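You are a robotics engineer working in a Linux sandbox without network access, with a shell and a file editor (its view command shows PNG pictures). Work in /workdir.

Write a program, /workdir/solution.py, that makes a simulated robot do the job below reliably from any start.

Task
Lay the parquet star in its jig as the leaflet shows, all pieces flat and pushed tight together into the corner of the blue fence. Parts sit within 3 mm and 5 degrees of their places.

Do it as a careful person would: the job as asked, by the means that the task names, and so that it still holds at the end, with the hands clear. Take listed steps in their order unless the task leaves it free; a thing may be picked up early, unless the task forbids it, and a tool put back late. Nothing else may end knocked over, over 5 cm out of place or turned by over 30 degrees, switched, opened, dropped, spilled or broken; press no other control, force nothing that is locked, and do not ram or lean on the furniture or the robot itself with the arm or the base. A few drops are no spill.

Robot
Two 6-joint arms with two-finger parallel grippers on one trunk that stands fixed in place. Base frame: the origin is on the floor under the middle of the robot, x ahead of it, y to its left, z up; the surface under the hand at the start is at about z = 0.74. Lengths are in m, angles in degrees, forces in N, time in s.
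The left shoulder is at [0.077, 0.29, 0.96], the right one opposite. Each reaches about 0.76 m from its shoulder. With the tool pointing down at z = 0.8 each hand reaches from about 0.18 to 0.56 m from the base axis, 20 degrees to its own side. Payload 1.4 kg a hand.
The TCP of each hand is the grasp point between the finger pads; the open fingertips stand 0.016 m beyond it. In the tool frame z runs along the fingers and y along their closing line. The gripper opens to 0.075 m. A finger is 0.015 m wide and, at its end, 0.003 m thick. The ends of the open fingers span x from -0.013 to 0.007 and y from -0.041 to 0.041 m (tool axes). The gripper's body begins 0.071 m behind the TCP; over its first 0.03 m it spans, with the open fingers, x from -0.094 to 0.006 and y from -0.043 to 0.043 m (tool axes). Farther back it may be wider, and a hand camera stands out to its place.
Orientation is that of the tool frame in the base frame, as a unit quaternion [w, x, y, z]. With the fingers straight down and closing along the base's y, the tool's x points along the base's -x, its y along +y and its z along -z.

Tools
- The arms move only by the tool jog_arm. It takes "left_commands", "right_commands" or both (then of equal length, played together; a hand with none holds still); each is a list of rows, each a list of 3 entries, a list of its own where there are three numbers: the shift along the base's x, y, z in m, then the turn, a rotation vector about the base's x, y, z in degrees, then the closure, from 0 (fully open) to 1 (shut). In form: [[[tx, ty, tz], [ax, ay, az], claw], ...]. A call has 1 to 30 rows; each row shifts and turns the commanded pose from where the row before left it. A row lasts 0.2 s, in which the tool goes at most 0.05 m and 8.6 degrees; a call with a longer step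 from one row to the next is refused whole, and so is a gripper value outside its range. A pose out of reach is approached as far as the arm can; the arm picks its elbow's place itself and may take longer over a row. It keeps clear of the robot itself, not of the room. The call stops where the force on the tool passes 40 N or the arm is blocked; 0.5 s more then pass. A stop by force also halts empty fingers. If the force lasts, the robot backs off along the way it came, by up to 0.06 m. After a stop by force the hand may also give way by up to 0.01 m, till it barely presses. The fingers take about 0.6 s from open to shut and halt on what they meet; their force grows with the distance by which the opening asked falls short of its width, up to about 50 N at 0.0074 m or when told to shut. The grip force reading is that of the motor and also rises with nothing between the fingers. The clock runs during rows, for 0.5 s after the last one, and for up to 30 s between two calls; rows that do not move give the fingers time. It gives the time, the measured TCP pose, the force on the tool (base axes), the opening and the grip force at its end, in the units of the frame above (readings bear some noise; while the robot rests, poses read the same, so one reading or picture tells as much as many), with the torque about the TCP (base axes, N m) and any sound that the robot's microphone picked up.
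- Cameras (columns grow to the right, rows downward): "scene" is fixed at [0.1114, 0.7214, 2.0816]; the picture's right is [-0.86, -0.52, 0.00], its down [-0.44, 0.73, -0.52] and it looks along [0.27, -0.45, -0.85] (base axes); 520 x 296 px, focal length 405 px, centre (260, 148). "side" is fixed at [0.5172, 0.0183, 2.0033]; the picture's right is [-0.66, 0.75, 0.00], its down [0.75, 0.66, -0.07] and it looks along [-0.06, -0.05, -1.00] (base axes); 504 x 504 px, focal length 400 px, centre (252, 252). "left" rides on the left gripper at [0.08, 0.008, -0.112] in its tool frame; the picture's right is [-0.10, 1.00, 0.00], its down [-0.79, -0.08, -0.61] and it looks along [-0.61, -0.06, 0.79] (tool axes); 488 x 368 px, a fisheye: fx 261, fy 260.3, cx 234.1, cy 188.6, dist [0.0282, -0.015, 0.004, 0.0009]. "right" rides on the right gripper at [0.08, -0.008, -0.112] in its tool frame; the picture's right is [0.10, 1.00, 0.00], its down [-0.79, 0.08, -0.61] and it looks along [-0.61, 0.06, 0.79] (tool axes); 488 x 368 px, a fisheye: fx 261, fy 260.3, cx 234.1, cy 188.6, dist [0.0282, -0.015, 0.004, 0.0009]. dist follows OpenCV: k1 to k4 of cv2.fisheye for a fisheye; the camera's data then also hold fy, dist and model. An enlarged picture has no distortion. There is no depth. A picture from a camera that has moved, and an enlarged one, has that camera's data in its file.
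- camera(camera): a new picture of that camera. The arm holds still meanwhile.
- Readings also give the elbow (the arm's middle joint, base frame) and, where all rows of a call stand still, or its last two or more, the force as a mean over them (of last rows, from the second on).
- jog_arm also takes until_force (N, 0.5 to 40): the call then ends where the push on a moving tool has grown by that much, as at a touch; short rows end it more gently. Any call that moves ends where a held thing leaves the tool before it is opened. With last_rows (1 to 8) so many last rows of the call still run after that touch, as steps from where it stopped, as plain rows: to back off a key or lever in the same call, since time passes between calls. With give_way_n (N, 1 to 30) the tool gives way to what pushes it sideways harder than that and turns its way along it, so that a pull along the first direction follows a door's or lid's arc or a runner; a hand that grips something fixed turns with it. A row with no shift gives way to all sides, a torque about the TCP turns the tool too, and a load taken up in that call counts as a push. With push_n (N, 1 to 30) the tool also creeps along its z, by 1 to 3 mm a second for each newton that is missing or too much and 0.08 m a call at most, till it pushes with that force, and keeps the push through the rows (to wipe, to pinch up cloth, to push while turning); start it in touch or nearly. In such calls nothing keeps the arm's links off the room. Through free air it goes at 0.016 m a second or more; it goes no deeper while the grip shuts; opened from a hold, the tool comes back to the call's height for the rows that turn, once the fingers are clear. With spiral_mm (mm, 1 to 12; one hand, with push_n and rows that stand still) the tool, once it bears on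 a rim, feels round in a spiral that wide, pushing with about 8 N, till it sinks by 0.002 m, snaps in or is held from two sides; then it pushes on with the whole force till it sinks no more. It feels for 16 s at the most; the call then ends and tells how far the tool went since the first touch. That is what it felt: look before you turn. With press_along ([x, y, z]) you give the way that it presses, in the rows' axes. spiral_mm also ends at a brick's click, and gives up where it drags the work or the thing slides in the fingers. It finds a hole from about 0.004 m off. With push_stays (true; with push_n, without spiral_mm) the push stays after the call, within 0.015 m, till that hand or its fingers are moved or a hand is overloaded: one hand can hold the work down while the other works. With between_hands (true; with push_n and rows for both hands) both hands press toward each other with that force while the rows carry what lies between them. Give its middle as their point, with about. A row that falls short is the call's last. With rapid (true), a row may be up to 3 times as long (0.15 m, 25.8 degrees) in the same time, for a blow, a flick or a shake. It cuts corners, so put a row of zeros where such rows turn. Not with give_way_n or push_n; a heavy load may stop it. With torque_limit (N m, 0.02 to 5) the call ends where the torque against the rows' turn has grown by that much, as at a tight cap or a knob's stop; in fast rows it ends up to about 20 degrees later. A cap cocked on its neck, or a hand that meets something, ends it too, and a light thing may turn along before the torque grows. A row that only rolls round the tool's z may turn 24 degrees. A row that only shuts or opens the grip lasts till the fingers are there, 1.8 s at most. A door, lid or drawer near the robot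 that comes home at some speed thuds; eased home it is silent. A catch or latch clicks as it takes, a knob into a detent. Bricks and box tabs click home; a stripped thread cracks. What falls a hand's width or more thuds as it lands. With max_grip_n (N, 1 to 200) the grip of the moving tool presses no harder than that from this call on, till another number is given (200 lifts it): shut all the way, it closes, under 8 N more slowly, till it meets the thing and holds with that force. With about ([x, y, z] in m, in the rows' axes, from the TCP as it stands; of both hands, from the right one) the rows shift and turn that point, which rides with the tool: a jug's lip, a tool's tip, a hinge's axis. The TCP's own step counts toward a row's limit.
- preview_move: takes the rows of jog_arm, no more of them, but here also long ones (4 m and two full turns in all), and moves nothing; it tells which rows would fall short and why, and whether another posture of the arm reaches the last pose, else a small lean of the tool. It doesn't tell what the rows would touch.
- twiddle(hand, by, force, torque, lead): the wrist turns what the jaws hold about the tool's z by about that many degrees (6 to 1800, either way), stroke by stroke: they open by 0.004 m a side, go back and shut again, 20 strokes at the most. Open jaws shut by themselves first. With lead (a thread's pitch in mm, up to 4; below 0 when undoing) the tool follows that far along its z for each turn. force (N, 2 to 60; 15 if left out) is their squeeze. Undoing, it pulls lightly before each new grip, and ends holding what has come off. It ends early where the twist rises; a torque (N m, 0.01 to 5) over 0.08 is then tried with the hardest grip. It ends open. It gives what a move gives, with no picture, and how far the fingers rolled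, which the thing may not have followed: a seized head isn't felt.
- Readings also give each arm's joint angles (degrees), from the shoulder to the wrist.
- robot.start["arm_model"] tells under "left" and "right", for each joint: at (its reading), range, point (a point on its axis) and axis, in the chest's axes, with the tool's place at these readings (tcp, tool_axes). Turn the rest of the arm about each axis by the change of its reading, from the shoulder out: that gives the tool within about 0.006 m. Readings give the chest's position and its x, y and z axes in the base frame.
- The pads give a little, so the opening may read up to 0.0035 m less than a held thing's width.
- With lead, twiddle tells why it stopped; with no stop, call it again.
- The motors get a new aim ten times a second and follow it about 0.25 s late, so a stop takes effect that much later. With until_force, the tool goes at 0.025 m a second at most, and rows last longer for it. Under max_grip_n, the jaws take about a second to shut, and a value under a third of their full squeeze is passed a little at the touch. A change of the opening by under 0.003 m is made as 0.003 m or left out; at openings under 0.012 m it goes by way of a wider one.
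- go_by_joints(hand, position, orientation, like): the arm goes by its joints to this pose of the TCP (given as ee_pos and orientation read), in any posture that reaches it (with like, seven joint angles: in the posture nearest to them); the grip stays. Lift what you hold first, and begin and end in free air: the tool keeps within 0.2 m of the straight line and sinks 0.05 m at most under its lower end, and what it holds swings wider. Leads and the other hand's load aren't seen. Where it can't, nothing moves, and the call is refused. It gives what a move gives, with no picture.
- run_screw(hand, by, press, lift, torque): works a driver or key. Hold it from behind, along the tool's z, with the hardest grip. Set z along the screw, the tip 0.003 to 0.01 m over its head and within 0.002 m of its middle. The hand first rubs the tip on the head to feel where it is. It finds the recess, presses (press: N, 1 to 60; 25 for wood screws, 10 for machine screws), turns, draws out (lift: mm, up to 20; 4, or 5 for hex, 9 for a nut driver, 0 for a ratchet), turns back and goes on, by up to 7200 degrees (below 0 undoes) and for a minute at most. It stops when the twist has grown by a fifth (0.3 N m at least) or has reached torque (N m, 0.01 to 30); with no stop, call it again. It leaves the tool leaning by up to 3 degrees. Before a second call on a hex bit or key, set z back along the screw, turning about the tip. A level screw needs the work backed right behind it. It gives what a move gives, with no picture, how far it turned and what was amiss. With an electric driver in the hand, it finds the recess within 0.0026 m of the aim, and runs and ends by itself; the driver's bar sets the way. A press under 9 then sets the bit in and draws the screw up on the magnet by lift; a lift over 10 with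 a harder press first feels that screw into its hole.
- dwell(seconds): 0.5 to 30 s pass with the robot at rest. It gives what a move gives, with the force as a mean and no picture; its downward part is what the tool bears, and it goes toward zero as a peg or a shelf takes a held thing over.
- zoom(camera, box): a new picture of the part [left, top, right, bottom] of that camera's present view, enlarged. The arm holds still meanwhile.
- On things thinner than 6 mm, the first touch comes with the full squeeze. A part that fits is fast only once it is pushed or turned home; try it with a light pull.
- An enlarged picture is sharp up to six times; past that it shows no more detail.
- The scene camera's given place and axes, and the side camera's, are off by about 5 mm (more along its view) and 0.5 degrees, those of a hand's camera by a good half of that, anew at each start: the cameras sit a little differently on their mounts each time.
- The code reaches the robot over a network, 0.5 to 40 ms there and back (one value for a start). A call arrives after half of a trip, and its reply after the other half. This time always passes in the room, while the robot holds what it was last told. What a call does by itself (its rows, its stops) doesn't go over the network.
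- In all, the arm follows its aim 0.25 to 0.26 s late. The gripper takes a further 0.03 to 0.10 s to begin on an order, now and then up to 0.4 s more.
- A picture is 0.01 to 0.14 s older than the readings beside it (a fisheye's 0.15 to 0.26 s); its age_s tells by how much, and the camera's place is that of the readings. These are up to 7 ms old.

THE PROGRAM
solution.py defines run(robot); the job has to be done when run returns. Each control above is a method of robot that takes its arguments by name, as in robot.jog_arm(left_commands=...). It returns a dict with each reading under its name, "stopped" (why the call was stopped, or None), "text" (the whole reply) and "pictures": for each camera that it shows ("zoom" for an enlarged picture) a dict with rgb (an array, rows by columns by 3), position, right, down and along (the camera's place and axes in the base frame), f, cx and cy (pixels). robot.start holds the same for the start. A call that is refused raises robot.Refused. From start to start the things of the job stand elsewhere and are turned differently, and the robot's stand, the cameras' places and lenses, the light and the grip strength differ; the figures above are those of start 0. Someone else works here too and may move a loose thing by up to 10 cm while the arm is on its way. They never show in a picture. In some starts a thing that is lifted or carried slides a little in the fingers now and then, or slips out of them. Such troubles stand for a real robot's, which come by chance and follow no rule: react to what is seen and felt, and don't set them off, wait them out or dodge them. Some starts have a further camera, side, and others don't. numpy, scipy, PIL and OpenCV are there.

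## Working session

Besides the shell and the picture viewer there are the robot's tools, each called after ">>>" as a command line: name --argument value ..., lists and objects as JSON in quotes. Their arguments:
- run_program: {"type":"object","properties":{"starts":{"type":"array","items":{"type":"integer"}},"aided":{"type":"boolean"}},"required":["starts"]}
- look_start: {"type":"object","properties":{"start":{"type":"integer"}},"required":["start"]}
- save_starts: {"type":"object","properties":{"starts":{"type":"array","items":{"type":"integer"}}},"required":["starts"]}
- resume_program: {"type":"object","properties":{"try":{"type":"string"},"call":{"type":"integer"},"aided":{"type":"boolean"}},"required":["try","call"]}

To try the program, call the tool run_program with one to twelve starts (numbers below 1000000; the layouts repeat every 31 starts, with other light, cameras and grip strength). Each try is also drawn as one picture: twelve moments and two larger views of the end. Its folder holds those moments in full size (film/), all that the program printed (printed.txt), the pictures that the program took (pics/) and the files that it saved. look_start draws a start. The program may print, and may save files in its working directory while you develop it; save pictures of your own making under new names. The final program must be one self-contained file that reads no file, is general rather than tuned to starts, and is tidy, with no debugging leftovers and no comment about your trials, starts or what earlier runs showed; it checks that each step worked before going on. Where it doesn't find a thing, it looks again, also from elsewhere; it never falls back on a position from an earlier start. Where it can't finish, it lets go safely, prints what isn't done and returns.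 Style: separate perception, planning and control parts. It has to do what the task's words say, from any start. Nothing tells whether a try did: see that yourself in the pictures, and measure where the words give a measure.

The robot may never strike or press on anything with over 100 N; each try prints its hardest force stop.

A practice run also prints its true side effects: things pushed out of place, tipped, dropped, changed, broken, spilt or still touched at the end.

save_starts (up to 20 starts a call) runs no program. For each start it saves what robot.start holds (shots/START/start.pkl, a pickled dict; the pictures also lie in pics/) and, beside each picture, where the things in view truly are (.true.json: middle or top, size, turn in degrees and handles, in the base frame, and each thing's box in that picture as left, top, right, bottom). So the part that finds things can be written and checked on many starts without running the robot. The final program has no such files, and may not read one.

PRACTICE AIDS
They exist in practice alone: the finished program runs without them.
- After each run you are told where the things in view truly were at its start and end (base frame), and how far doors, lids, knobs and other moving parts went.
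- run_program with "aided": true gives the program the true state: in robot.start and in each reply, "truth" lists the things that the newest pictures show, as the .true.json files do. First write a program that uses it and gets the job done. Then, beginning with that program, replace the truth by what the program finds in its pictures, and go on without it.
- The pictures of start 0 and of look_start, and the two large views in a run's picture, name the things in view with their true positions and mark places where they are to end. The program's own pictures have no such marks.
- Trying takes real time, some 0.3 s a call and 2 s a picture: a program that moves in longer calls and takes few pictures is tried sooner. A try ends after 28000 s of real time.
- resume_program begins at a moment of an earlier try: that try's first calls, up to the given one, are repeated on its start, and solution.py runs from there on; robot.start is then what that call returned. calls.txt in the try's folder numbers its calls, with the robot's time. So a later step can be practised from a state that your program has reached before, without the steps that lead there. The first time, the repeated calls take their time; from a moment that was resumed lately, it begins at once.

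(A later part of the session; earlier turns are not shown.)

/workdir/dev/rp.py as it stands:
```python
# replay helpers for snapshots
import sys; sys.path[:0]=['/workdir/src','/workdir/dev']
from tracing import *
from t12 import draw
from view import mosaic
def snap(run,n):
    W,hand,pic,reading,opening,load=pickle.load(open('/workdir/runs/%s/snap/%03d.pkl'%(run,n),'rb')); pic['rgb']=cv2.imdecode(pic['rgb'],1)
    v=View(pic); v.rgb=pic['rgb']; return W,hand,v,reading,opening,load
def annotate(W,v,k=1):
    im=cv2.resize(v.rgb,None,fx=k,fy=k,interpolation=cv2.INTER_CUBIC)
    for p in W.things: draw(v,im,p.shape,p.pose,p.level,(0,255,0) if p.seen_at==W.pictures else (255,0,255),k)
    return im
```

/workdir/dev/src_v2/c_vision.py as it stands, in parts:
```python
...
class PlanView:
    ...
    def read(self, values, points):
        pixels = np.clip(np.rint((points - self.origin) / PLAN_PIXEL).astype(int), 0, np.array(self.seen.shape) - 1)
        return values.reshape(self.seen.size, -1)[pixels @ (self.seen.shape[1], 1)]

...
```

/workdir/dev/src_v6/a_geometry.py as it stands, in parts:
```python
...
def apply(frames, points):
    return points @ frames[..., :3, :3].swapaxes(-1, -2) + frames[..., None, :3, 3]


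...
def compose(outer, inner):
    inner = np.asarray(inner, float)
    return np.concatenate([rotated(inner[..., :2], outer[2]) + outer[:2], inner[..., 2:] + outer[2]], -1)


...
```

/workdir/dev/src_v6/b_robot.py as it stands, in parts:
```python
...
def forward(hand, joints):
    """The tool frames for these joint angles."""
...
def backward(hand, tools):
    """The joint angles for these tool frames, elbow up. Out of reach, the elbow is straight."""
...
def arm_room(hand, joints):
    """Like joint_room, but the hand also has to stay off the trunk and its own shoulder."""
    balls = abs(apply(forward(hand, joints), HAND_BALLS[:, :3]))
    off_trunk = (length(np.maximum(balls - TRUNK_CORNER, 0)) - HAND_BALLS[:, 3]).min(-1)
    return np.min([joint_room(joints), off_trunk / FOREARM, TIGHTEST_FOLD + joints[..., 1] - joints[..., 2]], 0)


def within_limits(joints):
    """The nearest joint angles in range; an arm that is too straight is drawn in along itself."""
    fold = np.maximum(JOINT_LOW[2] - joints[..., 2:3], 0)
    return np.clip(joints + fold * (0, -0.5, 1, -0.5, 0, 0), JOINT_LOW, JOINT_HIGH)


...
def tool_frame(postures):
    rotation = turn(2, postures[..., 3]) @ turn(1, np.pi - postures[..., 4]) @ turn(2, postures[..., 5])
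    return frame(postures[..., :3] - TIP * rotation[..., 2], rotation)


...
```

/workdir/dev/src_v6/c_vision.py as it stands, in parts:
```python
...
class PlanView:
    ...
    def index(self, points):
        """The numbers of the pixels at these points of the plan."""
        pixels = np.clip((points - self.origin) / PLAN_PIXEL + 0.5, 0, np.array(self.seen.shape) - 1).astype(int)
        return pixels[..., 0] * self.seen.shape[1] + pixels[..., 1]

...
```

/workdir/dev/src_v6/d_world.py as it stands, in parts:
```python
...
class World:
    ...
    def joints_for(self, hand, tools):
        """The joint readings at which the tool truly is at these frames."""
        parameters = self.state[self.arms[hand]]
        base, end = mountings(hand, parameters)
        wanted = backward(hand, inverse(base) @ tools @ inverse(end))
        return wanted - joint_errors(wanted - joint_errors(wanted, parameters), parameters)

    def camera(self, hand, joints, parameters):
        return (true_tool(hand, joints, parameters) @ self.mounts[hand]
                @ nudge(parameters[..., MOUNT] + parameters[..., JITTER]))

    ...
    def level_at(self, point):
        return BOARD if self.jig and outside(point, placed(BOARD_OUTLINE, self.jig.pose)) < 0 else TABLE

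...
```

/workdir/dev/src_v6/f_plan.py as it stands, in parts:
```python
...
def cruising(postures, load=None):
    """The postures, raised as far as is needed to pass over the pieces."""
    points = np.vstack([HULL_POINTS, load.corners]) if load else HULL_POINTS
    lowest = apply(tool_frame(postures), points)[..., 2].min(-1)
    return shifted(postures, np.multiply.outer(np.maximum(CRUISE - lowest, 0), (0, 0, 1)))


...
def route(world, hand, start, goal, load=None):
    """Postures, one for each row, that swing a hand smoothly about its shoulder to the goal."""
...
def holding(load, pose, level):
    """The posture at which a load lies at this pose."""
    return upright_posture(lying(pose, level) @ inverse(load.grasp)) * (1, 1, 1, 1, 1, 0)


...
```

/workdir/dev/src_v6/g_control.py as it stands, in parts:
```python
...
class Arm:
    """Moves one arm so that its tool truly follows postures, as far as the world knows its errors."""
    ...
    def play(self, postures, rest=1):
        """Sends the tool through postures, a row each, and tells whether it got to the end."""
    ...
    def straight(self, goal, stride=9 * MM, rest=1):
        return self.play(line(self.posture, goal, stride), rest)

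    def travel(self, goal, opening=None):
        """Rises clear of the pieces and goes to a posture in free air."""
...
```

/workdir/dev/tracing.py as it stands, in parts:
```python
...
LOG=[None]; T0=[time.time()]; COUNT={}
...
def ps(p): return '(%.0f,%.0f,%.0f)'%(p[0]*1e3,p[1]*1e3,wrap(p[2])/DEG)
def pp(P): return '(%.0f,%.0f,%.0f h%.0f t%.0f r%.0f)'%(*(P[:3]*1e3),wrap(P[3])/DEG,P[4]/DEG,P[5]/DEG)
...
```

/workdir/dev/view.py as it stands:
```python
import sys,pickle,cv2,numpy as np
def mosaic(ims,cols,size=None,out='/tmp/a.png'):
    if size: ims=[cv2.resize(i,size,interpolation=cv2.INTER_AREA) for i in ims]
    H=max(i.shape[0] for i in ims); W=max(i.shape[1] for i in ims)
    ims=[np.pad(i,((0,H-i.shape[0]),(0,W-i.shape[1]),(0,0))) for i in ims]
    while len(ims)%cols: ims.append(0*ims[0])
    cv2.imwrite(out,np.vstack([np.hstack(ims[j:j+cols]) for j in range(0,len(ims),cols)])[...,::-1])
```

```bash
cd /workdir; cat src/b_robot.py; grep -n "s jog_arm\|camera" runs/042_start166/calls.txt | awk -F' ' '$2>880 && $2<1200' | head -0; sed -n 1,3p runs/042_start166/calls.txt; ls runs/042_start166 | grep -v jpg; grep -n "def log" -A8 dev/tracing.py
```

```text
from a_geometry import *

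# ======================================================================================
# The robot's shape: arm kinematics and the gripper
# ======================================================================================

HANDS = {"left": 1, "right": -1}
SHOULDER_OFFSET, UPPER_ARM, FOREARM, WRIST = 0.02, 0.264, 0.2523, 0.0739
ELBOW_STRAIGHT = 13.76 * DEG
WRIST_TO_TCP = np.array([0.044, 0, 0.1663])
JOINT_LOW = np.array([-120, -80, 30, -83, 8, -112]) * DEG
JOINT_HIGH = np.array([120, 110, 168, 83, 172, 112]) * DEG

# The robot keeps two balls (x, y, z, radius) that ride on each hand off its trunk, a box.
HAND_BALLS = np.array([(-41, 0, -72, 151), (125, 0, -118, 67)]) * MM
TRUNK_CORNER = np.array([0.1, 0.387, 0.81])
TIGHTEST_FOLD = 152 * DEG

MAX_OPENING = 75 * MM
TIP = 16 * MM
# A finger's sections from the tip back: z, x of its back, x of its camera side, thickness.
FINGER = np.array([(16, -6.5, 6, 2.3), (-11, -27, 6, 7.1), (-50, -58, 6, 24), (-70, -94, 6, 28)]) * MM
# The lines (x, y beyond the pad, z) along which the hand's camera sees a finger's outline.
FINGER_OUTLINE = [np.array(line) * MM for line in ([(5.5, 2.5, 14), (5.5, 7.1, -11), (5.5, 16, -32)],
                                                   [(-7.2, 0, 14), (-19.9, 0, -1), (-42.4, 0, -36)],
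                                                   [(5.6, 0, 15), (5.6, 2, 15)])]
# Boxes (x0, x1, y0, y1, z0, z1) round the finger rail, the motor and the camera.
GRIPPER_BOXES = np.array([(-94, 8, -52, 52, -88, -53), (-76, -12, -32, 32, -170, -88),
                          (74, 102, -22, 22, -136, -108)]) * MM


def shoulder(hand):
    return np.array([0.06, 0.3 * HANDS[hand], 0.96])


def forward(hand, joints):
    """The tool frames for these joint angles."""
    side = HANDS[hand]
    swing, lift, elbow, bend, sway, roll = np.moveaxis(joints, -1, 0)
    forearm, pitch = lift + elbow - ELBOW_STRAIGHT, lift + elbow + bend
    out = SHOULDER_OFFSET + UPPER_ARM * np.sin(lift) + FOREARM * np.sin(forearm) + WRIST * np.sin(pitch)
    up = UPPER_ARM * np.cos(lift) + FOREARM * np.cos(forearm) + WRIST * np.cos(pitch)
    wrist = shoulder(hand) + np.stack([out * np.cos(swing), -side * out * np.sin(swing), up], -1)
    rotation = turn(2, -side * swing) @ turn(1, pitch) @ turn(0, side * (np.pi / 2 - sway)) @ turn(2, -side * roll)
    return frame(wrist + rotation @ WRIST_TO_TCP, rotation)


def backward(hand, tools):
    """The joint angles for these tool frames, elbow up. Out of reach, the elbow is straight."""
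    side = HANDS[hand]
    wrist = tools[..., :3, 3] - tools[..., :3, :3] @ WRIST_TO_TCP - shoulder(hand)
    azimuth = bearing(wrist)
    local = turn(2, -azimuth) @ tools[..., :3, :3]
    pitch = np.arctan2(local[..., 0, 2], local[..., 2, 2]) % (2 * np.pi)
    local = turn(1, -pitch) @ local
    sway = np.arctan2(-local[..., 1, 2], local[..., 2, 2])
    roll = np.arctan2(-local[..., 0, 1], local[..., 0, 0])
    out = length(wrist[..., :2]) - SHOULDER_OFFSET - WRIST * np.sin(pitch)
    up = wrist[..., 2] - WRIST * np.cos(pitch)
    fold = np.arccos(np.clip((out**2 + up**2 - UPPER_ARM**2 - FOREARM**2) / (2 * UPPER_ARM * FOREARM), -1, 1))
    lift = np.arctan2(out, up) - np.arctan2(FOREARM * np.sin(fold), UPPER_ARM + FOREARM * np.cos(fold))
    elbow = fold + ELBOW_STRAIGHT
    return np.stack([-side * azimuth, lift, elbow, pitch - lift - elbow, np.pi / 2 - side * sway, -side * roll], -1)


def joint_room(joints):
    """The angle left to the nearest joint limit; negative if out of reach."""
    return np.minimum(joints - JOINT_LOW, JOINT_HIGH - joints).min(-1)


def arm_room(hand, joints):
    """Like joint_room, but the hand also has to stay off the trunk and its own shoulder."""
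    balls = abs(apply(forward(hand, joints), HAND_BALLS[:, :3]))
    off_trunk = (length(np.maximum(balls - TRUNK_CORNER, 0)) - HAND_BALLS[:, 3]).min(-1)
    return np.min([joint_room(joints), off_trunk / FOREARM, TIGHTEST_FOLD + joints[..., 1] - joints[..., 2]], 0)


def within_limits(joints):
    """The nearest joint angles in range; an arm that is too straight is drawn in along itself."""
    fold = np.maximum(JOINT_LOW[2] - joints[..., 2:3], 0)
    return np.clip(joints + fold * (0, -0.5, 1, -0.5, 0, 0), JOINT_LOW, JOINT_HIGH)


def posture(tip, heading, tilt=0.0, roll=0.0):
    """The fingertips are at tip and point down but for a tilt toward heading. At no roll the
    camera looks along the heading and the fingers close across it."""
    return np.stack(np.broadcast_arrays(*np.moveaxis(np.asarray(tip, float), -1, 0), heading, tilt, roll), -1)


def tool_frame(postures):
    rotation = turn(2, postures[..., 3]) @ turn(1, np.pi - postures[..., 4]) @ turn(2, postures[..., 5])
    return frame(postures[..., :3] - TIP * rotation[..., 2], rotation)


def upright_posture(tool):
    """A tool frame's posture, with no roll wherever the fingers close nearly level."""
    pointing = tool[:3, 2]
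    heading = bearing(tool[:3, 1]) - np.pi / 2 if abs(tool[2, 1]) < 0.15 else bearing(pointing)
    tilt = np.arctan2(pointing[:2] @ direction(heading), -pointing[2])
    rest = (turn(2, heading) @ turn(1, np.pi - tilt)).T @ tool[:3, :3]
    return posture(fingertips(tool), heading, tilt, bearing(rest[:, 0]))


def fingertips(tools):
    return tools[..., :3, 3] + TIP * tools[..., :3, 2]


def read_tool(reading, hand):
    w, *axis = reading[hand + "_orientation"]
    size = max(np.linalg.norm(axis), 1e-12)
    return frame(reading[hand + "_ee_pos"], cv2.Rodrigues(np.array(axis) / size * 2 * np.arctan2(size, w))[0])


def finger_corners(opening):
    """The corners of the fingers' sections in the tool frame, as (finger, section, corner, xyz)."""
    corners = np.array([[(back, 0, z), (front, 0, z), (front, thick, z), (back, FINGER[0, 3], z)]
                        for z, back, front, thick in FINGER])
    corners = corners + np.multiply.outer(opening, (0, 0.5, 0))[..., None, None, :]
    return np.stack([corners, corners * (1, -1, 1)], -4)


def finger_prints(postures, openings, level):
    """Quadrilaterals round what the fingers have below a level, and whether they have any."""
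    tools = tool_frame(postures)[..., None, None, :, :]
    tips, roots = np.moveaxis(apply(tools, finger_corners(openings)[..., :2, :, :]), -3, 0)
    share = np.clip((level - tips[..., 2:]) / np.maximum(roots[..., 2:] - tips[..., 2:], MM), 0, 1.6)
    points = np.concatenate([tips, tips + share * (roots - tips)], -2)
    ways = direction(postures[..., 3, None, None] + np.array([45, 135, 225, 315]) * DEG)
    extent = ways @ points[..., :2].swapaxes(-1, -2) - (points[..., None, :, 2] > level + 1e-6)
    corners = np.take_along_axis(points[..., :2], extent.argmax(-1)[..., None], -2)
    return corners + 0.1 * MM * ways, tips[..., 2].min(-1) < level


def box_points(x0, x1, y0, y1, z0, z1):
    sides = [np.linspace(a, b, 2 + int((b - a) / 0.025)) for a, b in ((x0, x1), (y0, y1), (z0, z1))]
    return np.array([p for p in itertools.product(*sides) if p[0] == x1 or p[1] in (y0, y1) or p[2] == z1])


BODY_POINTS = np.vstack([box_points(*part) for part in GRIPPER_BOXES])
HULL_POINTS = np.vstack([list(itertools.product(*part.reshape(3, 2))) for part in GRIPPER_BOXES]
                        + [finger_corners(MAX_OPENING)[:, 0].reshape(-1, 3)])


def gripper_planes(opening, margin=2 * MM):
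    """Six planes round each part of the gripper that hides things from its camera."""
    parts = [prism_planes(box(-0.1, 0.012, -0.075, 0.075), -0.2, -0.062)]
    for side, (near, far) in itertools.product((1, -1), zip(FINGER[:2], FINGER[[1, 3]])):
        slope = (far - near) / (far[0] - near[0])
        back, outer = near[1] - slope[1] * near[0], near[3] - slope[3] * near[0]
        parts.append([(0, 0, 1, -near[0]), (0, 0, -1, far[0]), (1, 0, 0, -near[2]), (0, -side, 0, opening / 2),
                      (-1, 0, slope[1], back), (0, side, -slope[3], -outer - opening / 2)])
    return np.array(parts, float) - (0, 0, 0, margin)
1 5.4 s jog_arm
2 11.3 s jog_arm
3 11.4 s camera
calls.txt
end.png
film
film.png
log.txt
pics
printed.txt
snap
solution.py
world.pkl
14:def log(*a):
15-    print('%4d'%(time.time()-T0[0]),*a,file=LOG[0],flush=True)
16-def nm(p): return {'m':'m','w':'w','o':'s','c':'t','a':'r','j':'J'}[p.shape.name[0]]+(str(p.world.pieces.index(p)) if p.shape is not JIG else '')
17-def ps(p): return '(%.0f,%.0f,%.0f)'%(p[0]*1e3,p[1]*1e3,wrap(p[2])/DEG)
18-def pp(P): return '(%.0f,%.0f,%.0f h%.0f t%.0f r%.0f)'%(*(P[:3]*1e3),wrap(P[3])/DEG,P[4]/DEG,P[5]/DEG)
19-def errs(job,all=False):
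20-    out=[]
21-    for s,p in job.laid.items():
22-        e=relative(job.world.jig.pose,p.pose)-job.target(s)
```

```bash
cd /workdir/dev; cat > t49.py <<'E'
from rp import *
np.set_printoptions(precision=1,suppress=True,linewidth=200)
run='042_start166'
W0,hand,v,reading0,op,_=snap(run,110)
W,hand,v,reading,op,load=snap(run,111)
print('jig',ps(W.jig.pose))
start=cruising(load.origin,load); 
goal=compose(W.jig.pose,np.array([-.244,-.093,122*DEG])); print(ps(goal),W.level_at(goal[:2]))
g=cruising(holding(load,goal,W.level_at(goal[:2])),load)
print(pp(start),pp(g))
path=route(W,hand,start,g,load)
J=W.joints_for(hand,tool_frame(path)); Jl=within_limits(J)
for P,j,jl in zip(path,J,Jl):
    T=forward(hand,jl)
    pts=apply(tool_frame(P),np.vstack([HULL_POINTS,load.corners]))
    print(pp(P),j/DEG,(jl-j)/DEG,'room %.1f'%(arm_room(hand,j)/DEG),'low',pts[pts[:,2].argmin()]*1e3, 'tcp',T[:3,3]*1e3)
print(reading[:3,3]*1e3)
E
python t49.py; ls ../runs/042_start166/pics | sed -n 108,116p; cat ../runs/042_start166/printed.txt | tail -3
```

```text
jig (603,47,-3)
(355,-35,119) 0.752
(683,313,795 h-20 t35 r0) (350,-39,795 h-61 t35 r0)
(683,313,795 h-20 t35 r0) [ -5.5  73.4  32.8  46.8  78.8 -18.8] [0. 0. 0. 0. 0. 0.] room 2.8 low [723.8 318.  786. ] tcp [656.1 338.9 792.6]
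(682,310,795 h-21 t35 r0) [ -5.2  72.7  34.   46.1  78.8 -18.7] [0. 0. 0. 0. 0. 0.] room 4.0 low [722.9 315.1 786. ] tcp [655.3 336.2 792.6]
(680,303,795 h-21 t35 r0) [ -4.6  71.3  36.8  44.7  78.9 -18.6] [0. 0. 0. 0. 0. 0.] room 6.8 low [720.9 308.  786. ] tcp [653.4 329.6 792.7]
(676,291,795 h-22 t35 r0) [ -3.5  69.2  41.   42.6  79.  -18.4] [0. 0. 0. 0. 0. 0.] room 11.0 low [717.1 295.5 786. ] tcp [649.8 318.  792.8]
(670,274,795 h-23 t35 r0) [ -1.8  66.5  46.3  39.9  79.2 -18.1] [0. 0. 0. 0. 0. 0.] room 16.3 low [711.  277.2 786. ] tcp [644.2 301.  793. ]
(661,251,795 h-25 t35 r0) [  0.4  63.5  52.2  36.9  79.4 -17.7] [0. 0. 0. 0. 0. 0.] room 22.2 low [702.  253.3 786. ] tcp [636.  278.9 793.3]
(648,224,795 h-27 t35 r0) [  3.1  60.3  58.5  33.8  79.7 -17.2] [0. 0. 0. 0. 0. 0.] room 28.5 low [689.7 224.5 786. ] tcp [624.6 252.3 793.6]
(632,194,795 h-30 t35 r0) [  6.4  56.9  64.9  30.6  80.1 -16.6] [0. 0. 0. 0. 0. 0.] room 34.9 low [673.7 192.1 786. ] tcp [609.9 222.4 793.9]
(612,161,795 h-33 t35 r0) [ 10.   53.6  71.2  27.4  80.5 -16. ] [0. 0. 0. 0. 0. 0.] room 41.2 low [653.7 157.5 786. ] tcp [591.4 190.6 794.3]
(589,128,795 h-36 t35 r0) [ 13.9  50.2  77.4  24.3  80.9 -15.3] [0. 0. 0. 0. 0. 0.] room 47.4 low [629.9 122.4 786. ] tcp [569.5 158.4 794.7]
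(562,96,795 h-39 t35 r0) [ 18.   47.   83.4  21.4  81.3 -14.5] [0. 0. 0. 0. 0. 0.] room 53.4 low [602.9  88.4 786. ] tcp [544.6 127.4 795.2]
(533,67,795 h-42 t35 r0) [ 22.2  43.9  89.   18.7  81.8 -13.8] [0. 0. 0. 0. 0. 0.] room 50.2 low [573.5  56.8 786. ] tcp [517.5  98.8 795.6]
(504,41,795 h-45 t35 r0) [ 26.3  41.   94.2  16.3  82.3 -13.1] [0. 0. 0. 0. 0. 0.] room 45.2 low [543.   28.7 786. ] tcp [489.4  73.5 796. ]
(474,19,795 h-49 t35 r0) [ 30.3  38.4  98.9  14.1  82.7 -12.4] [0. 0. 0. 0. 0. 0.] room 40.3 low [512.6   4.7 786. ] tcp [461.4  52.2 796.4]
(446,2,795 h-51 t35 r0) [ 33.9  36.  103.   12.2  83.1 -11.7] [0. 0. 0. 0. 0. 0.] room 35.6 low [483.6 -14.9 786. ] tcp [434.8  34.9 796.7]
(420,-12,795 h-54 t35 r0) [ 37.1  33.9 106.6  10.6  83.5 -11.2] [0. 0. 0. 0. 0. 0.] room 31.4 low [457.2 -30.2 786. ] tcp [410.6  21.5 797. ]
(398,-22,795 h-56 t35 r0) [ 39.9  32.2 109.5   9.3  83.8 -10.7] [0. 0. 0. 0. 0. 0.] room 27.9 low [434.5 -41.8 786. ] tcp [389.8  11.5 797.3]
(380,-29,795 h-58 t35 r0) [ 42.1  30.8 111.9   8.3  84.1 -10.3] [0. 0. 0. 0. 0. 0.] room 25.0 low [416.  -50.1 786. ] tcp [373.    4.5 797.4]
(367,-34,795 h-59 t35 r0) [ 43.8  29.8 113.6   7.5  84.3 -10. ] [0. 0. 0. 0. 0. 0.] room 22.9 low [402.2 -55.8 786. ] tcp [360.3  -0.2 797.6]
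(358,-37,795 h-60 t35 r0) [ 44.9  29.1 114.7   7.1  84.4  -9.8] [0. 0. 0. 0. 0. 0.] room 21.4 low [392.8 -59.3 786. ] tcp [351.8  -3.1 797.7]
(353,-39,795 h-61 t35 r0) [ 45.5  28.7 115.3   6.8  84.5  -9.7] [0. 0. 0. 0. 0. 0.] room 20.6 low [387.5 -61.1 786. ] tcp [347.   -4.7 797.7]
(351,-39,795 h-61 t35 r0) [ 45.8  28.5 115.6   6.7  84.5  -9.7] [0. 0. 0. 0. 0. 0.] room 20.3 low [385.3 -61.9 786. ] tcp [345.   -5.3 797.7]
(350,-39,795 h-61 t35 r0) [ 45.8  28.5 115.6   6.7  84.5  -9.7] [0. 0. 0. 0. 0. 0.] room 20.3 low [385. -62. 786.] tcp [344.7  -5.4 797.7]
[345.6  -4.6 795.8]
145_left.png
151_left.json
151_left.png
156_right.json
156_right.png
163_right.json
163_right.png
167_right.json
167_right.png
UNFINISHED a oak square is nowhere to be seen {'carry': 23, 'push': 25, 'seek': 8, 'rescue': 1, 'fetch': 1, 'search': 5} cpu 296 max err 164.7
```

```bash
cd /workdir; grep camera runs/042_start166/calls.txt | sed -n 109,113p; n=$(grep camera runs/042_start166/calls.txt | sed -n 110p | cut -d' ' -f1); sed -n "$n,$((n+12))p" runs/042_start166/calls.txt; cat dev/sol_dev.py; cat dev/tracing.py | head -80
```

```text
474 1193.7 s camera
476 1197.2 s camera
481 1210.4 s camera
484 1215.7 s camera
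490 1230.7 s camera
476 1197.2 s camera
477 1200.4 s jog_arm
478 1202.4 s jog_arm
479 1203.8 s jog_arm
480 1210.4 s jog_arm
481 1210.4 s camera
482 1213.5 s jog_arm
483 1215.6 s jog_arm
484 1215.7 s camera
485 1218.5 s jog_arm
486 1224.8 s jog_arm
487 1226.8 s jog_arm
488 1227.7 s jog_arm
import sys; sys.path[:0]=['/workdir/dev','/workdir/src']
import real
def run(robot): real.go(robot)
# development tracing: wraps the program's methods, writes log.txt
import sys,time,pickle,copyreg,traceback,functools,os
import h_job as H
from h_job import *
import h_job,g_control,f_plan
np.set_printoptions(suppress=True,linewidth=200,precision=1)
SH={s.name:s for s in PIECE_SHAPES+(JIG,)}
def _shape(n): return SH[n]
copyreg.pickle(Shape,lambda s:(_shape,(s.name,)))
def _slot(i): return SLOTS[i]
copyreg.pickle(Slot,lambda s:(_slot,(SLOTS.index(s),)))
NAMES='A B S1 T1 T2 D1 D2 D4 D3 S2 S3 D6 D5 D8 D7 S4 T3 T4 C D'.split()
LOG=[None]; T0=[time.time()]; COUNT={}
def log(*a):
    print('%4d'%(time.time()-T0[0]),*a,file=LOG[0],flush=True)
def nm(p): return {'m':'m','w':'w','o':'s','c':'t','a':'r','j':'J'}[p.shape.name[0]]+(str(p.world.pieces.index(p)) if p.shape is not JIG else '')
def ps(p): return '(%.0f,%.0f,%.0f)'%(p[0]*1e3,p[1]*1e3,wrap(p[2])/DEG)
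def pp(P): return '(%.0f,%.0f,%.0f h%.0f t%.0f r%.0f)'%(*(P[:3]*1e3),wrap(P[3])/DEG,P[4]/DEG,P[5]/DEG)
def errs(job,all=False):
    out=[]
    for s,p in job.laid.items():
        e=relative(job.world.jig.pose,p.pose)-job.target(s)
        if all or job.error(s)>1.0*MM: out.append('%s(%.1f,%.1f,%.1f)'%(NAMES[SLOTS.index(s)],e[0]*1e3,e[1]*1e3,wrap(e[2],s.shape.period)/DEG))
    return ' '.join(out)
def wrapm(cls,name,before=None,after=None):
    f=getattr(cls,name)
    @functools.wraps(f)
    def g(self,*a,**k):
        c=before(self,*a,**k) if before else None; r=f(self,*a,**k)
        if after: after(self,r,c,*a,**k)
        return r
    setattr(cls,name,g)
def count(k): COUNT[k]=COUNT.get(k,0)+1
wrapm(Job,'complete',lambda j,s:log('=====',NAMES[len(s)-1]))
wrapm(Job,'carry',lambda j,p:(count('carry'),log('CARRY',p.hand,nm(p.piece),ps(p.piece.pose),pp(p.posture),'open %.0f'%(p.opening*1e3),'->',ps(p.goal),'final' if p.final else 'STAGE','cost %.1f'%p.cost)),
      lambda j,r,c,p:log('   carried',r,'off',((relative(j.world.jig.pose,p.piece.pose)-p.goal)[:2]*1e3),'%.1f'%(wrap(relative(j.world.jig.pose,p.piece.pose)[2]-p.goal[2],p.piece.shape.period)/DEG)))
wrapm(Job,'push',lambda j,p:(count('push'),log('DRAG' if p.drag else 'PUSH',p.hand,nm(p.piece),ps(p.piece.pose),pp(p.posture),'open %.0f'%(p.opening*1e3),'by',(p.stroke*1e3).round(),'gain %.1f'%p.gain,'expect',ps(p.outcome[p.piece]))),
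      lambda j,r,c,p:log('   pushed',ps(p.piece.pose),'miss',(p.piece.pose-p.outcome[p.piece])[:2]*1e3,'%.1f'%(wrap((p.piece.pose-p.outcome[p.piece])[2],p.piece.shape.period)/DEG),'|',errs(j)))
wrapm(Job,'lay_anew',lambda j,s:(count('anew'),log('ANEW',NAMES[SLOTS.index(s)],errs(j))))
wrapm(Job,'review',None,lambda j,r,c:log('REVIEW',errs(j)))
wrapm(Job,'fetch',lambda j,p:(count('fetch'),log('fetch',[nm(q) for q in p])))
wrapm(Job,'search_table',lambda j,p:None if j.all_found() else (count('search'),log('SEARCH, have',sum(p.present for p in j.world.pieces))))
wrapm(Job,'seek',lambda j,p:(count('seek'),log('SEEK',nm(p),ps(p.pose))),lambda j,r,c,p:log('   sought',p.present,ps(p.pose)))
def fd(at): return 'None' if at is None else '(%.0f,%.0f,z%.0f n%.2f)'%(*at[:2,3]*1e3,(at[2,3]-TABLE)*1e3,at[2,2])
wrapm(Job,'see_to',lambda j,p,s:log('SEE_TO',nm(p)),lambda j,r,c,p,at:log('   seen to',r))
wrapm(Job,'lies_flat',None,lambda j,r,c,p,v:r or log('NOTFLAT',nm(p)))
wrapm(StraySearch,'best',None,lambda S,r,c:LOG[0] and log('      stray',nm(S.piece),len(S.plans),fd(r.frame@frame(MIDDLE)),'%.2f'%r.rate,'flat' if r.flat else ''))
wrapm(Arm,'rake',lambda a,p:(count('rake'),log('RAKE',p.hand,pp(p.posture),'by',(p.stroke*1e3).round(),'cost %.1f'%p.cost)))
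wrapm(Arm,'rescue',lambda a,p,q,s:(count('rescue'),log('RESCUE',p.hand,nm(q),pp(p.posture),'open %.0f'%(p.opening*1e3),'->',pp(p.goal),'ROLL'*p.rolls,'cost %.1f'%p.cost)),lambda a,r,c,*x:log('   rescued',fd(r@frame(MIDDLE))))
wrapm(Arm,'set_opening',None,lambda a,r,c,o:o==0 and log('    shut %.1f'%(a.opening*1e3)))
def _old(self,k):
    if k=='searches': return 0
    if k=='on_edge': return None
    if k=='seen_to': self.seen_to=[]; return self.seen_to
    raise AttributeError(k)
Thing.__getattr__=_old
def main(robot,Job_=Job,upto=None,logfile='log.txt'):
    LOG[0]=open(logfile,'w'); T0[0]=time.time(); COUNT.clear(); job=Job_(robot); c0=time.process_time(); res='DONE'
    if upto: del SLOTS[upto:]
    try: job.do()
    except Unfinished as e: res='UNFINISHED '+str(e)
    except Exception: res='CRASH '+traceback.format_exc()[-700:]
    log(res,COUNT,'cpu %.0f'%(time.process_time()-c0)); log(errs(job,True))
    try: job.park(job.arm)
    except Exception: pass
    return job,res+' %s cpu %.0f max err %.1f'%(COUNT,time.process_time()-c0,max([job.error(s) for s in job.laid]+[0])*1e3)
```

```bash
cd /workdir/dev; cat > e6.py <<'E'
from rp import *
import g_control,f_plan
def go(robot,up=0,slow=1):
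    LOG[0]=open('log.txt','w')
    W,hand,v,reading,op,load=snap('042_start166',111)
    a=Arm(robot,W,hand); a.load=load; a.asked=0; a.posture=load.origin
    a.aim=forward(hand,within_limits(W.joints_for(hand,tool_frame(load.origin))))
    goal=compose(W.jig.pose,np.array([-.244,-.093,122*DEG]))
    f_plan.CRUISE+=up*MM
    g=cruising(holding(load,goal,W.level_at(goal[:2])),load)
    a.travel(g)
    print(a.lag*1e3)
    cv2.imwrite('after.png',robot.camera(camera='left')['pictures']['left']['rgb'][...,::-1])
E
cat > ../solution.py <<'E'
import sys; sys.path[:0]=['/workdir/dev','/workdir/src']
import e6
def run(robot): e6.go(robot,up=25)
E
```

```text
(no output)
```

>>> resume_program --try "042_start166" --call 479

```text
start 166: the program ran to its end; ended at 1213 s after 3 calls; force stops 0; side effects: star triangle0 is still touched; picture: runs/043_start166/film.png
truly, at the start (base frame, m): maple diamond middle [0.403, 0.166, 0.749], turned -154.0 degrees; walnut diamond middle [0.287, -0.291, 0.749], turned 100.0 degrees; maple diamond middle [0.289, 0.075, 0.749], turned -67.0 degrees; walnut diamond middle [0.29, -0.154, 0.749], turned -98.0 degrees; maple diamond middle [0.29, -0.414, 0.749], turned -95.0 degrees; walnut diamond middle [0.264, 0.353, 0.749], turned -129.0 degrees; maple diamond middle [0.393, -0.353, 0.749], turned -78.0 degrees; walnut diamond middle [0.43, 0.293, 0.749], turned -12.0 degrees; oak square middle [0.478, 0.421, 0.749], turned 139.0 degrees; cherry triangle middle [0.648, 0.343, 0.749], turned 163.0 degrees; ash border strip middle [0.564, 0.244, 0.749], turned -85.0 degrees; oak square middle [0.48, -0.254, 0.749], turned -98.0 degrees; cherry triangle middle [0.562, -0.526, 0.749], turned 171.0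 degrees; ash border strip middle [0.564, -0.342, 0.749], turned -89.0 degrees; oak square middle [0.291, 0.193, 0.749], turned -162.0 degrees; cherry triangle middle [0.367, 0.451, 0.749], turned -59.0 degrees
truly, at the end (base frame, m): maple diamond middle [0.452, -0.002, 0.761], turned 112.0 degrees; walnut diamond middle [0.424, -0.029, 0.761], turned -22.0 degrees; maple diamond middle [0.423, -0.068, 0.761], turned 23.0 degrees; walnut diamond middle [0.518, -0.068, 0.761], turned 157.0 degrees; maple diamond middle [0.491, -0.095, 0.761], turned -68.0 degrees; walnut diamond middle [0.452, -0.095, 0.761], turned 67.0 degrees; maple diamond middle [0.518, -0.029, 0.761], turned 22.0 degrees; walnut diamond middle [0.491, -0.002, 0.761], turned -113.0 degrees; oak square middle [0.405, 0.017, 0.761], turned 0.0 degrees; cherry triangle middle [0.339, -0.019, 0.823], turned 122.0 degrees; ash border strip middle [0.47, 0.058, 0.761], turned -180.0 degrees; oak square middle [0.537, -0.114, 0.761], turned 180.0 degrees; cherry triangle middle [0.471, 0.025, 0.761], turned -180.0 degrees; ash border strip middle [0.578, -0.049, 0.761], turned 90.0 degrees; oak square middle [0.405, -0.114, 0.761], turned -180.0 degrees; cherry triangle middle [0.473, -0.123, 0.761], turned 0.0 degrees
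[-0.49  1.3  -1.19]
```

```bash
cd /workdir; sed -i 's/up=25/up=4/' solution.py; grep -n "THICKNESS\b.*=\|^TABLE\|^BOARD\b\|FENCE" src/a_geometry.py | head
```

```text
29:TABLE = 0.74
30:BOARD = TABLE + 12 * MM
31:THICKNESS = 19 * MM
39:FENCE_WIDTH = 19 * MM
40:FENCE_HEIGHT = 10 * MM
251:BOARD_OUTLINE = box(-BOARD_REACH, FENCE_WIDTH, -BOARD_REACH, FENCE_WIDTH)
252:FENCES = (box(0, FENCE_WIDTH, -BOARD_REACH, FENCE_WIDTH), box(-BOARD_REACH, 0, 0, FENCE_WIDTH))
254:            + [(fence, BOARD - TABLE, BOARD - TABLE + FENCE_HEIGHT) for fence in FENCES],
```

>>> resume_program --try "042_start166" --call 479

```text
start 166: the program ran to its end; ended at 1211 s after 3 calls; force stops 0; side effects: star triangle0 is still touched; picture: runs/044_start166/film.png
truly, at the start (base frame, m): maple diamond middle [0.403, 0.166, 0.749], turned -154.0 degrees; walnut diamond middle [0.287, -0.291, 0.749], turned 100.0 degrees; maple diamond middle [0.289, 0.075, 0.749], turned -67.0 degrees; walnut diamond middle [0.29, -0.154, 0.749], turned -98.0 degrees; maple diamond middle [0.29, -0.414, 0.749], turned -95.0 degrees; walnut diamond middle [0.264, 0.353, 0.749], turned -129.0 degrees; maple diamond middle [0.393, -0.353, 0.749], turned -78.0 degrees; walnut diamond middle [0.43, 0.293, 0.749], turned -12.0 degrees; oak square middle [0.478, 0.421, 0.749], turned 139.0 degrees; cherry triangle middle [0.648, 0.343, 0.749], turned 163.0 degrees; ash border strip middle [0.564, 0.244, 0.749], turned -85.0 degrees; oak square middle [0.48, -0.254, 0.749], turned -98.0 degrees; cherry triangle middle [0.562, -0.526, 0.749], turned 171.0 degrees; ash border strip middle [0.564, -0.342, 0.749], turned -89.0 degrees; oak square middle [0.291, 0.193, 0.749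], turned -162.0 degrees; cherry triangle middle [0.367, 0.451, 0.749], turned -59.0 degrees
truly, at the end (base frame, m): maple diamond middle [0.433, -0.067, 0.761], turned 139.0 degrees; walnut diamond middle [0.42, -0.104, 0.761], turned 6.0 degrees; maple diamond middle [0.411, -0.146, 0.761], turned 31.0 degrees; walnut diamond middle [0.518, -0.089, 0.761], turned 159.0 degrees; maple diamond middle [0.491, -0.119, 0.761], turned -68.0 degrees; walnut diamond middle [0.456, -0.151, 0.761], turned 76.0 degrees; maple diamond middle [0.516, -0.051, 0.761], turned 24.0 degrees; walnut diamond middle [0.481, -0.028, 0.761], turned -106.0 degrees; oak square middle [0.383, -0.071, 0.761], turned 28.0 degrees; cherry triangle middle [0.341, -0.018, 0.8], turned 122.0 degrees; ash border strip middle [0.428, 0.0, 0.761], turned -152.0 degrees; oak square middle [0.537, -0.136, 0.761], turned -180.0 degrees; cherry triangle middle [0.445, -0.029, 0.761], turned -152.0 degrees; ash border strip middle [0.578, -0.049, 0.761], turned 90.0 degrees; oak square middle [0.405, -0.2, 0.76], turned -173.0 degrees; cherry triangle middle [0.484, -0.168, 0.761], turned 8.0 degrees
[ 1.65  2.1  -3.62]
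```

```bash
cd /workdir; sed -i 's/up=4/up=10/' solution.py
```

```text
(no output)
```

>>> resume_program --try "042_start166" --call 479

```text
start 166: the program ran to its end; ended at 1211 s after 3 calls; force stops 0; side effects: star triangle0 is still touched; picture: runs/045_start166/film.png
truly, at the start (base frame, m): maple diamond middle [0.403, 0.166, 0.749], turned -154.0 degrees; walnut diamond middle [0.287, -0.291, 0.749], turned 100.0 degrees; maple diamond middle [0.289, 0.075, 0.749], turned -67.0 degrees; walnut diamond middle [0.29, -0.154, 0.749], turned -98.0 degrees; maple diamond middle [0.29, -0.414, 0.749], turned -95.0 degrees; walnut diamond middle [0.264, 0.353, 0.749], turned -129.0 degrees; maple diamond middle [0.393, -0.353, 0.749], turned -78.0 degrees; walnut diamond middle [0.43, 0.293, 0.749], turned -12.0 degrees; oak square middle [0.478, 0.421, 0.749], turned 139.0 degrees; cherry triangle middle [0.648, 0.343, 0.749], turned 163.0 degrees; ash border strip middle [0.564, 0.244, 0.749], turned -85.0 degrees; oak square middle [0.48, -0.254, 0.749], turned -98.0 degrees; cherry triangle middle [0.562, -0.526, 0.749], turned 171.0 degrees; ash border strip middle [0.564, -0.342, 0.749], turned -89.0 degrees; oak square middle [0.291, 0.193, 0.749], turned -162.0 degrees; cherry triangle middle [0.367, 0.451, 0.749], turned -59.0 degrees
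truly, at the end (base frame, m): maple diamond middle [0.435, -0.057, 0.761], turned 136.0 degrees; walnut diamond middle [0.42, -0.094, 0.761], turned 2.0 degrees; maple diamond middle [0.418, -0.134, 0.761], turned 28.0 degrees; walnut diamond middle [0.517, -0.087, 0.761], turned 159.0 degrees; maple diamond middle [0.491, -0.117, 0.761], turned -67.0 degrees; walnut diamond middle [0.455, -0.151, 0.761], turned 73.0 degrees; maple diamond middle [0.516, -0.049, 0.761], turned 24.0 degrees; walnut diamond middle [0.484, -0.024, 0.761], turned -108.0 degrees; oak square middle [0.385, -0.059, 0.761], turned 25.0 degrees; cherry triangle middle [0.34, -0.016, 0.806], turned 122.0 degrees; ash border strip middle [0.432, 0.008, 0.761], turned -155.0 degrees; oak square middle [0.537, -0.134, 0.761], turned -180.0 degrees; cherry triangle middle [0.448, -0.021, 0.761], turned -155.0 degrees; ash border strip middle [0.578, -0.049, 0.761], turned 90.0 degrees; oak square middle [0.405, -0.183, 0.761], turned -174.0 degrees; cherry triangle middle [0.484, -0.167, 0.761], turned 7.0 degrees
[ 0.33  3.83 -3.61]
```

View /workdir/runs/045_start166/film.png

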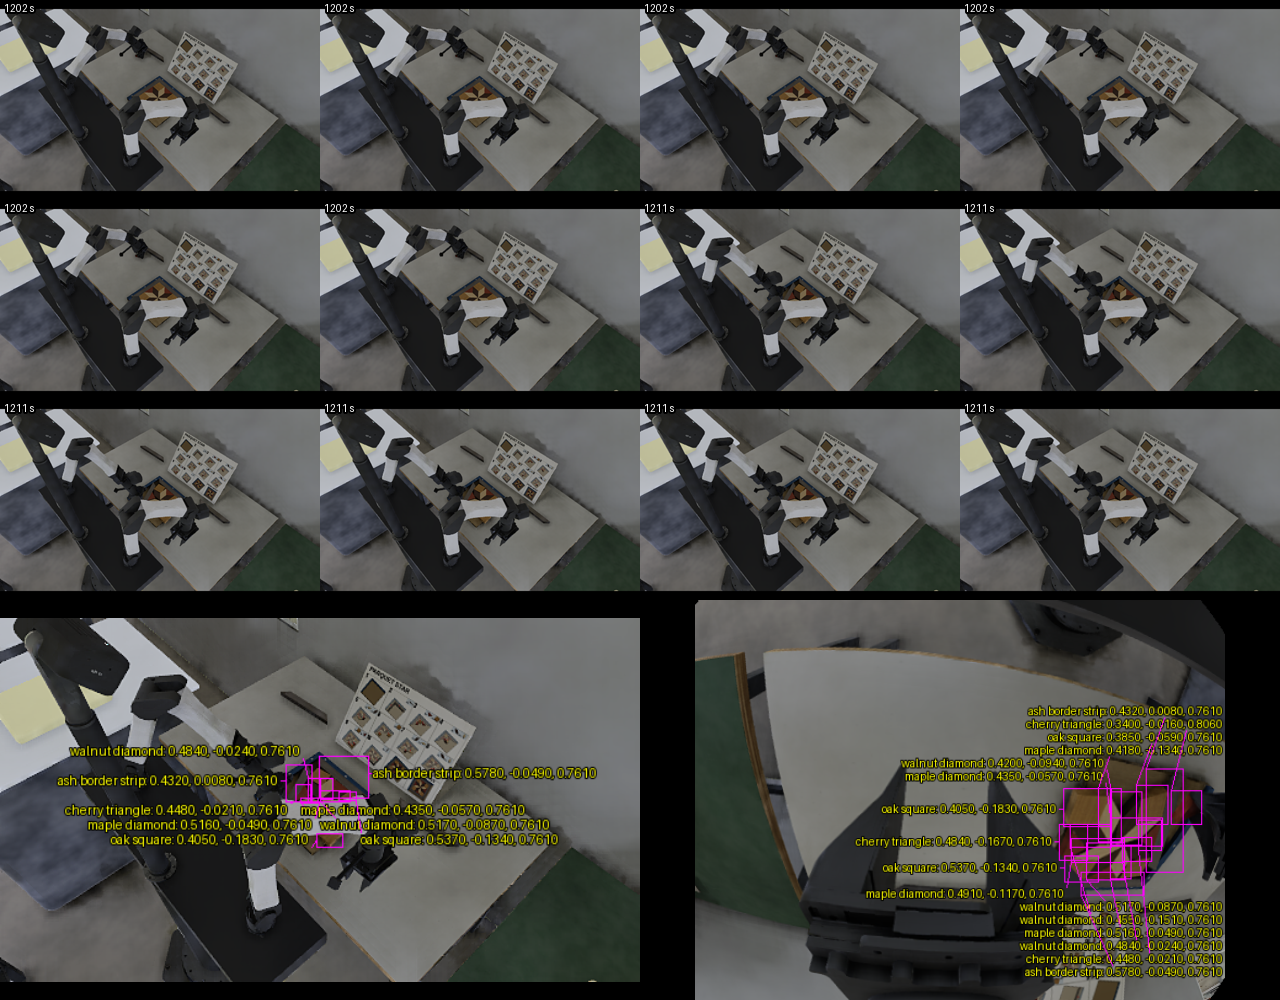

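```bash
cd /workdir/dev; cat >> e6.py <<'E'
def chunks(robot,up=60,n=3):
    LOG[0]=open('log.txt','w')
    W,hand,v,reading,op,load=snap('042_start166',111)
    a=Arm(robot,W,hand); a.load=load; a.asked=0; a.posture=load.origin
    a.aim=forward(hand,within_limits(W.joints_for(hand,tool_frame(load.origin))))
    goal=compose(W.jig.pose,np.array([-.244,-.093,122*DEG]))
    f_plan.CRUISE+=up*MM
    g=cruising(holding(load,goal,W.level_at(goal[:2])),load)
    top=cruising(a.posture,load); a.straight(top,12*MM,0)
    path=route(W,hand,top,g,load)
    def show(tag):
        r=robot.camera(camera='left'); t=[x for x in r['truth'] if 'triangle' in x['name'] and x['middle'][2]>.79] if 'truth' in r else []
        want=apply(tool_frame(a.posture)@load.grasp,np.zeros((1,3)))[0]
        print(tag,pp(a.posture),'lag',a.lag*1e3,'dj',(backward(hand,a.reading)-backward(hand,a.aim))/DEG,'true z',[round((x['middle'][2]-want[2]-.0095)*1e3,1) for x in t])
    show('top')
    for i in range(0,len(path),n):
        a.play(path[i:i+n],0); show(i)
    a.play([],3); show('rest')
    path=route(W,hand,g,top,load)
    for i in range(0,len(path),2*n):
        a.play(path[i:i+2*n],0); show(i)
E
cat > ../solution.py <<'E'
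import sys; sys.path[:0]=['/workdir/dev','/workdir/src']
import e6
def run(robot): e6.chunks(robot)
E
python - <<'E'
import json,glob
print(open(glob.glob('/workdir/shots/*/pics/*left.true.json')[0]).read()[:600])
E
```

```text
{"time_s": 0.0, "things": [{"name": "maple diamond", "centre": [0.354, 0.179, 0.749], "size": [0.101, 0.042, 0.019], "yaw": -61.0, "tilt": 0, "foot_top_z": [0.74, 0.759], "box": [51, 134, 86, 174]}, {"name": "walnut diamond", "centre": [0.332, -0.187, 0.749], "size": [0.101, 0.042, 0.019], "yaw": -89.0, "tilt": 0, "foot_top_z": [0.74, 0.759], "box": [-58, 162, -35, 183]}, {"name": "maple diamond", "centre": [0.44, 0.185, 0.749], "size": [0.101, 0.042, 0.019], "yaw": -92.0, "tilt": 0, "foot_top_z": [0.74, 0.759], "box": [67, 183, 116, 208]}, {"name": "walnut diamond", "centre": [0.418, -0.242, 
```

```bash
cd /workdir/dev; python - <<'E'
s=open('e6.py').read()
s=s.replace("t=[x for x in r['truth'] if 'triangle' in x['name'] and x['middle'][2]>.79] if 'truth' in r else []","tr=r.get('truth',[]); tr=tr['things'] if isinstance(tr,dict) else tr; t=[x for x in tr if 'triangle' in x['name'] and x['centre'][2]>.79]").replace("x['middle'][2]-want","x['centre'][2]-want")
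open('e6.py','w').write(s)
E
```

```text
(no output)
```

>>> resume_program --try "042_start166" --call 479 --aided true

```text
start 166: the program ran to its end; ended at 1224 s after 28 calls; force stops 0; side effects: star triangle0 is still touched; picture: runs/046_start166/film.png
truly, at the start (base frame, m): maple diamond middle [0.403, 0.166, 0.749], turned -154.0 degrees; walnut diamond middle [0.287, -0.291, 0.749], turned 100.0 degrees; maple diamond middle [0.289, 0.075, 0.749], turned -67.0 degrees; walnut diamond middle [0.29, -0.154, 0.749], turned -98.0 degrees; maple diamond middle [0.29, -0.414, 0.749], turned -95.0 degrees; walnut diamond middle [0.264, 0.353, 0.749], turned -129.0 degrees; maple diamond middle [0.393, -0.353, 0.749], turned -78.0 degrees; walnut diamond middle [0.43, 0.293, 0.749], turned -12.0 degrees; oak square middle [0.478, 0.421, 0.749], turned 139.0 degrees; cherry triangle middle [0.648, 0.343, 0.749], turned 163.0 degrees; ash border strip middle [0.564, 0.244, 0.749], turned -85.0 degrees; oak square middle [0.48, -0.254, 0.749], turned -98.0 degrees; cherry triangle middle [0.562, -0.526, 0.749], turned 171.0 degrees; ash border strip middle [0.564, -0.342, 0.749], turned -89.0 degrees; oak square middle [0.291, 0.193, 0.749], turned -162.0 degrees; cherry triangle middle [0.367, 0.451, 0.749], turned -59.0 degrees
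truly, at the end (base frame, m): maple diamond middle [0.452, -0.002, 0.761], turned 112.0 degrees; walnut diamond middle [0.424, -0.029, 0.761], turned -22.0 degrees; maple diamond middle [0.423, -0.068, 0.761], turned 23.0 degrees; walnut diamond middle [0.518, -0.068, 0.761], turned 157.0 degrees; maple diamond middle [0.491, -0.095, 0.761], turned -68.0 degrees; walnut diamond middle [0.452, -0.095, 0.761], turned 67.0 degrees; maple diamond middle [0.518, -0.029, 0.761], turned 22.0 degrees; walnut diamond middle [0.491, -0.002, 0.761], turned -113.0 degrees; oak square middle [0.405, 0.017, 0.761], turned 0.0 degrees; cherry triangle middle [0.646, 0.342, 0.868], turned 163.0 degrees; ash border strip middle [0.47, 0.058, 0.761], turned -180.0 degrees; oak square middle [0.537, -0.114, 0.761], turned 180.0 degrees; cherry triangle middle [0.471, 0.025, 0.761], turned -180.0 degrees; ash border strip middle [0.578, -0.049, 0.761], turned 90.0 degrees; oak square middle [0.405, -0.114, 0.761], turned -180.0 degrees; cherry triangle middle [0.473, -0.123, 0.761], turned 0.0 degrees
top (683,313,855 h-20 t35 r0) lag [-9.12 -0.24 -3.9 ] dj [-0.05  0.65 -0.65 -0.03 -0.08 -0.03] true z [np.float64(-6.5)]
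0 (680,303,855 h-21 t35 r0) lag [-6.49  0.84 -2.74] dj [-0.17 -0.44  1.52 -1.33 -0.23 -0.07] true z [np.float64(-5.5)]
3 (661,251,855 h-25 t35 r0) lag [ 2.65 -1.17  3.33] dj [ 0.17 -0.56  0.69 -1.12  0.28  0.2 ] true z [np.float64(-19.5)]
6 (612,161,855 h-33 t35 r0) lag [-0.82  1.24 -3.32] dj [-0.03 -0.25  1.24 -1.07  0.2  -0.12] true z [np.float64(-50.5)]
9 (533,67,855 h-42 t35 r0) lag [-2.87  3.68 -4.35] dj [-0.15  0.06  0.55  0.31  0.2  -0.26] true z [np.float64(-28.5)]
12 (446,2,855 h-51 t35 r0) lag [-1.84  1.88 -4.28] dj [-0.06  0.17  0.57 -0.23 -0.11 -0.33] true z [np.float64(0.5)]
15 (380,-29,855 h-58 t35 r0) lag [ 0.07  2.55 -2.65] dj [-0.21  0.11  0.37 -0.13  0.02 -0.25] true z [np.float64(0.5)]
18 (353,-39,855 h-61 t35 r0) lag [-0.32  2.34 -3.35] dj [-0.25  0.16  0.48 -0.29 -0.21 -0.05] true z [np.float64(0.5)]
21 (350,-39,855 h-61 t35 r0) lag [-0.06  1.23 -2.55] dj [-0.19  0.27  0.14 -0.08 -0.27 -0.11] true z [np.float64(0.5)]
rest (350,-39,855 h-61 t35 r0) lag [-0.16  1.23 -2.55] dj [-0.18  0.25  0.16 -0.09 -0.26 -0.1 ] true z [np.float64(0.5)]
0 (398,-22,855 h-56 t35 r0) lag [2.16 1.05 0.29] dj [-0.19 -0.07  0.18 -0.44  0.26  0.15] true z [np.float64(4.5)]
6 (562,96,855 h-39 t35 r0) lag [1.38 1.51 0.3 ] dj [-0.07  0.17 -0.4   0.25  0.51  0.41] true z [np.float64(3.5)]
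12 (670,274,855 h-23 t35 r0) lag [ -6.58   1.15 -11.33] dj [-0.03  1.24 -0.7   1.68  0.3   0.22] true z [np.float64(31.5)]
18 (683,313,855 h-20 t35 r0) lag [-7.21  0.31  2.1 ] dj [ 0.03 -0.09 -0.28 -0.5   0.42  0.24] true z [np.float64(12.5)]
```

```bash
cd /workdir/dev; python - <<'E'
s=open('e6.py').read()
s=s.replace("[round((x['centre'][2]-want[2]-.0095)*1e3,1) for x in t])","[(np.array(x['centre'])-want-(0,0,.0095))*1e3 for x in t],r['pictures']['left'].get('age_s'))")
s=s.replace("a.play(path[i:i+n],0); show(i)","a.play(path[i:i+n],0); show(i)\n        if i<=12: a.play([],2); show('  later')")
s=s[:s.index("    path=route(W,hand,g,top,load)")]
open('e6.py','w').write(s)
E
```

```text
(no output)
```

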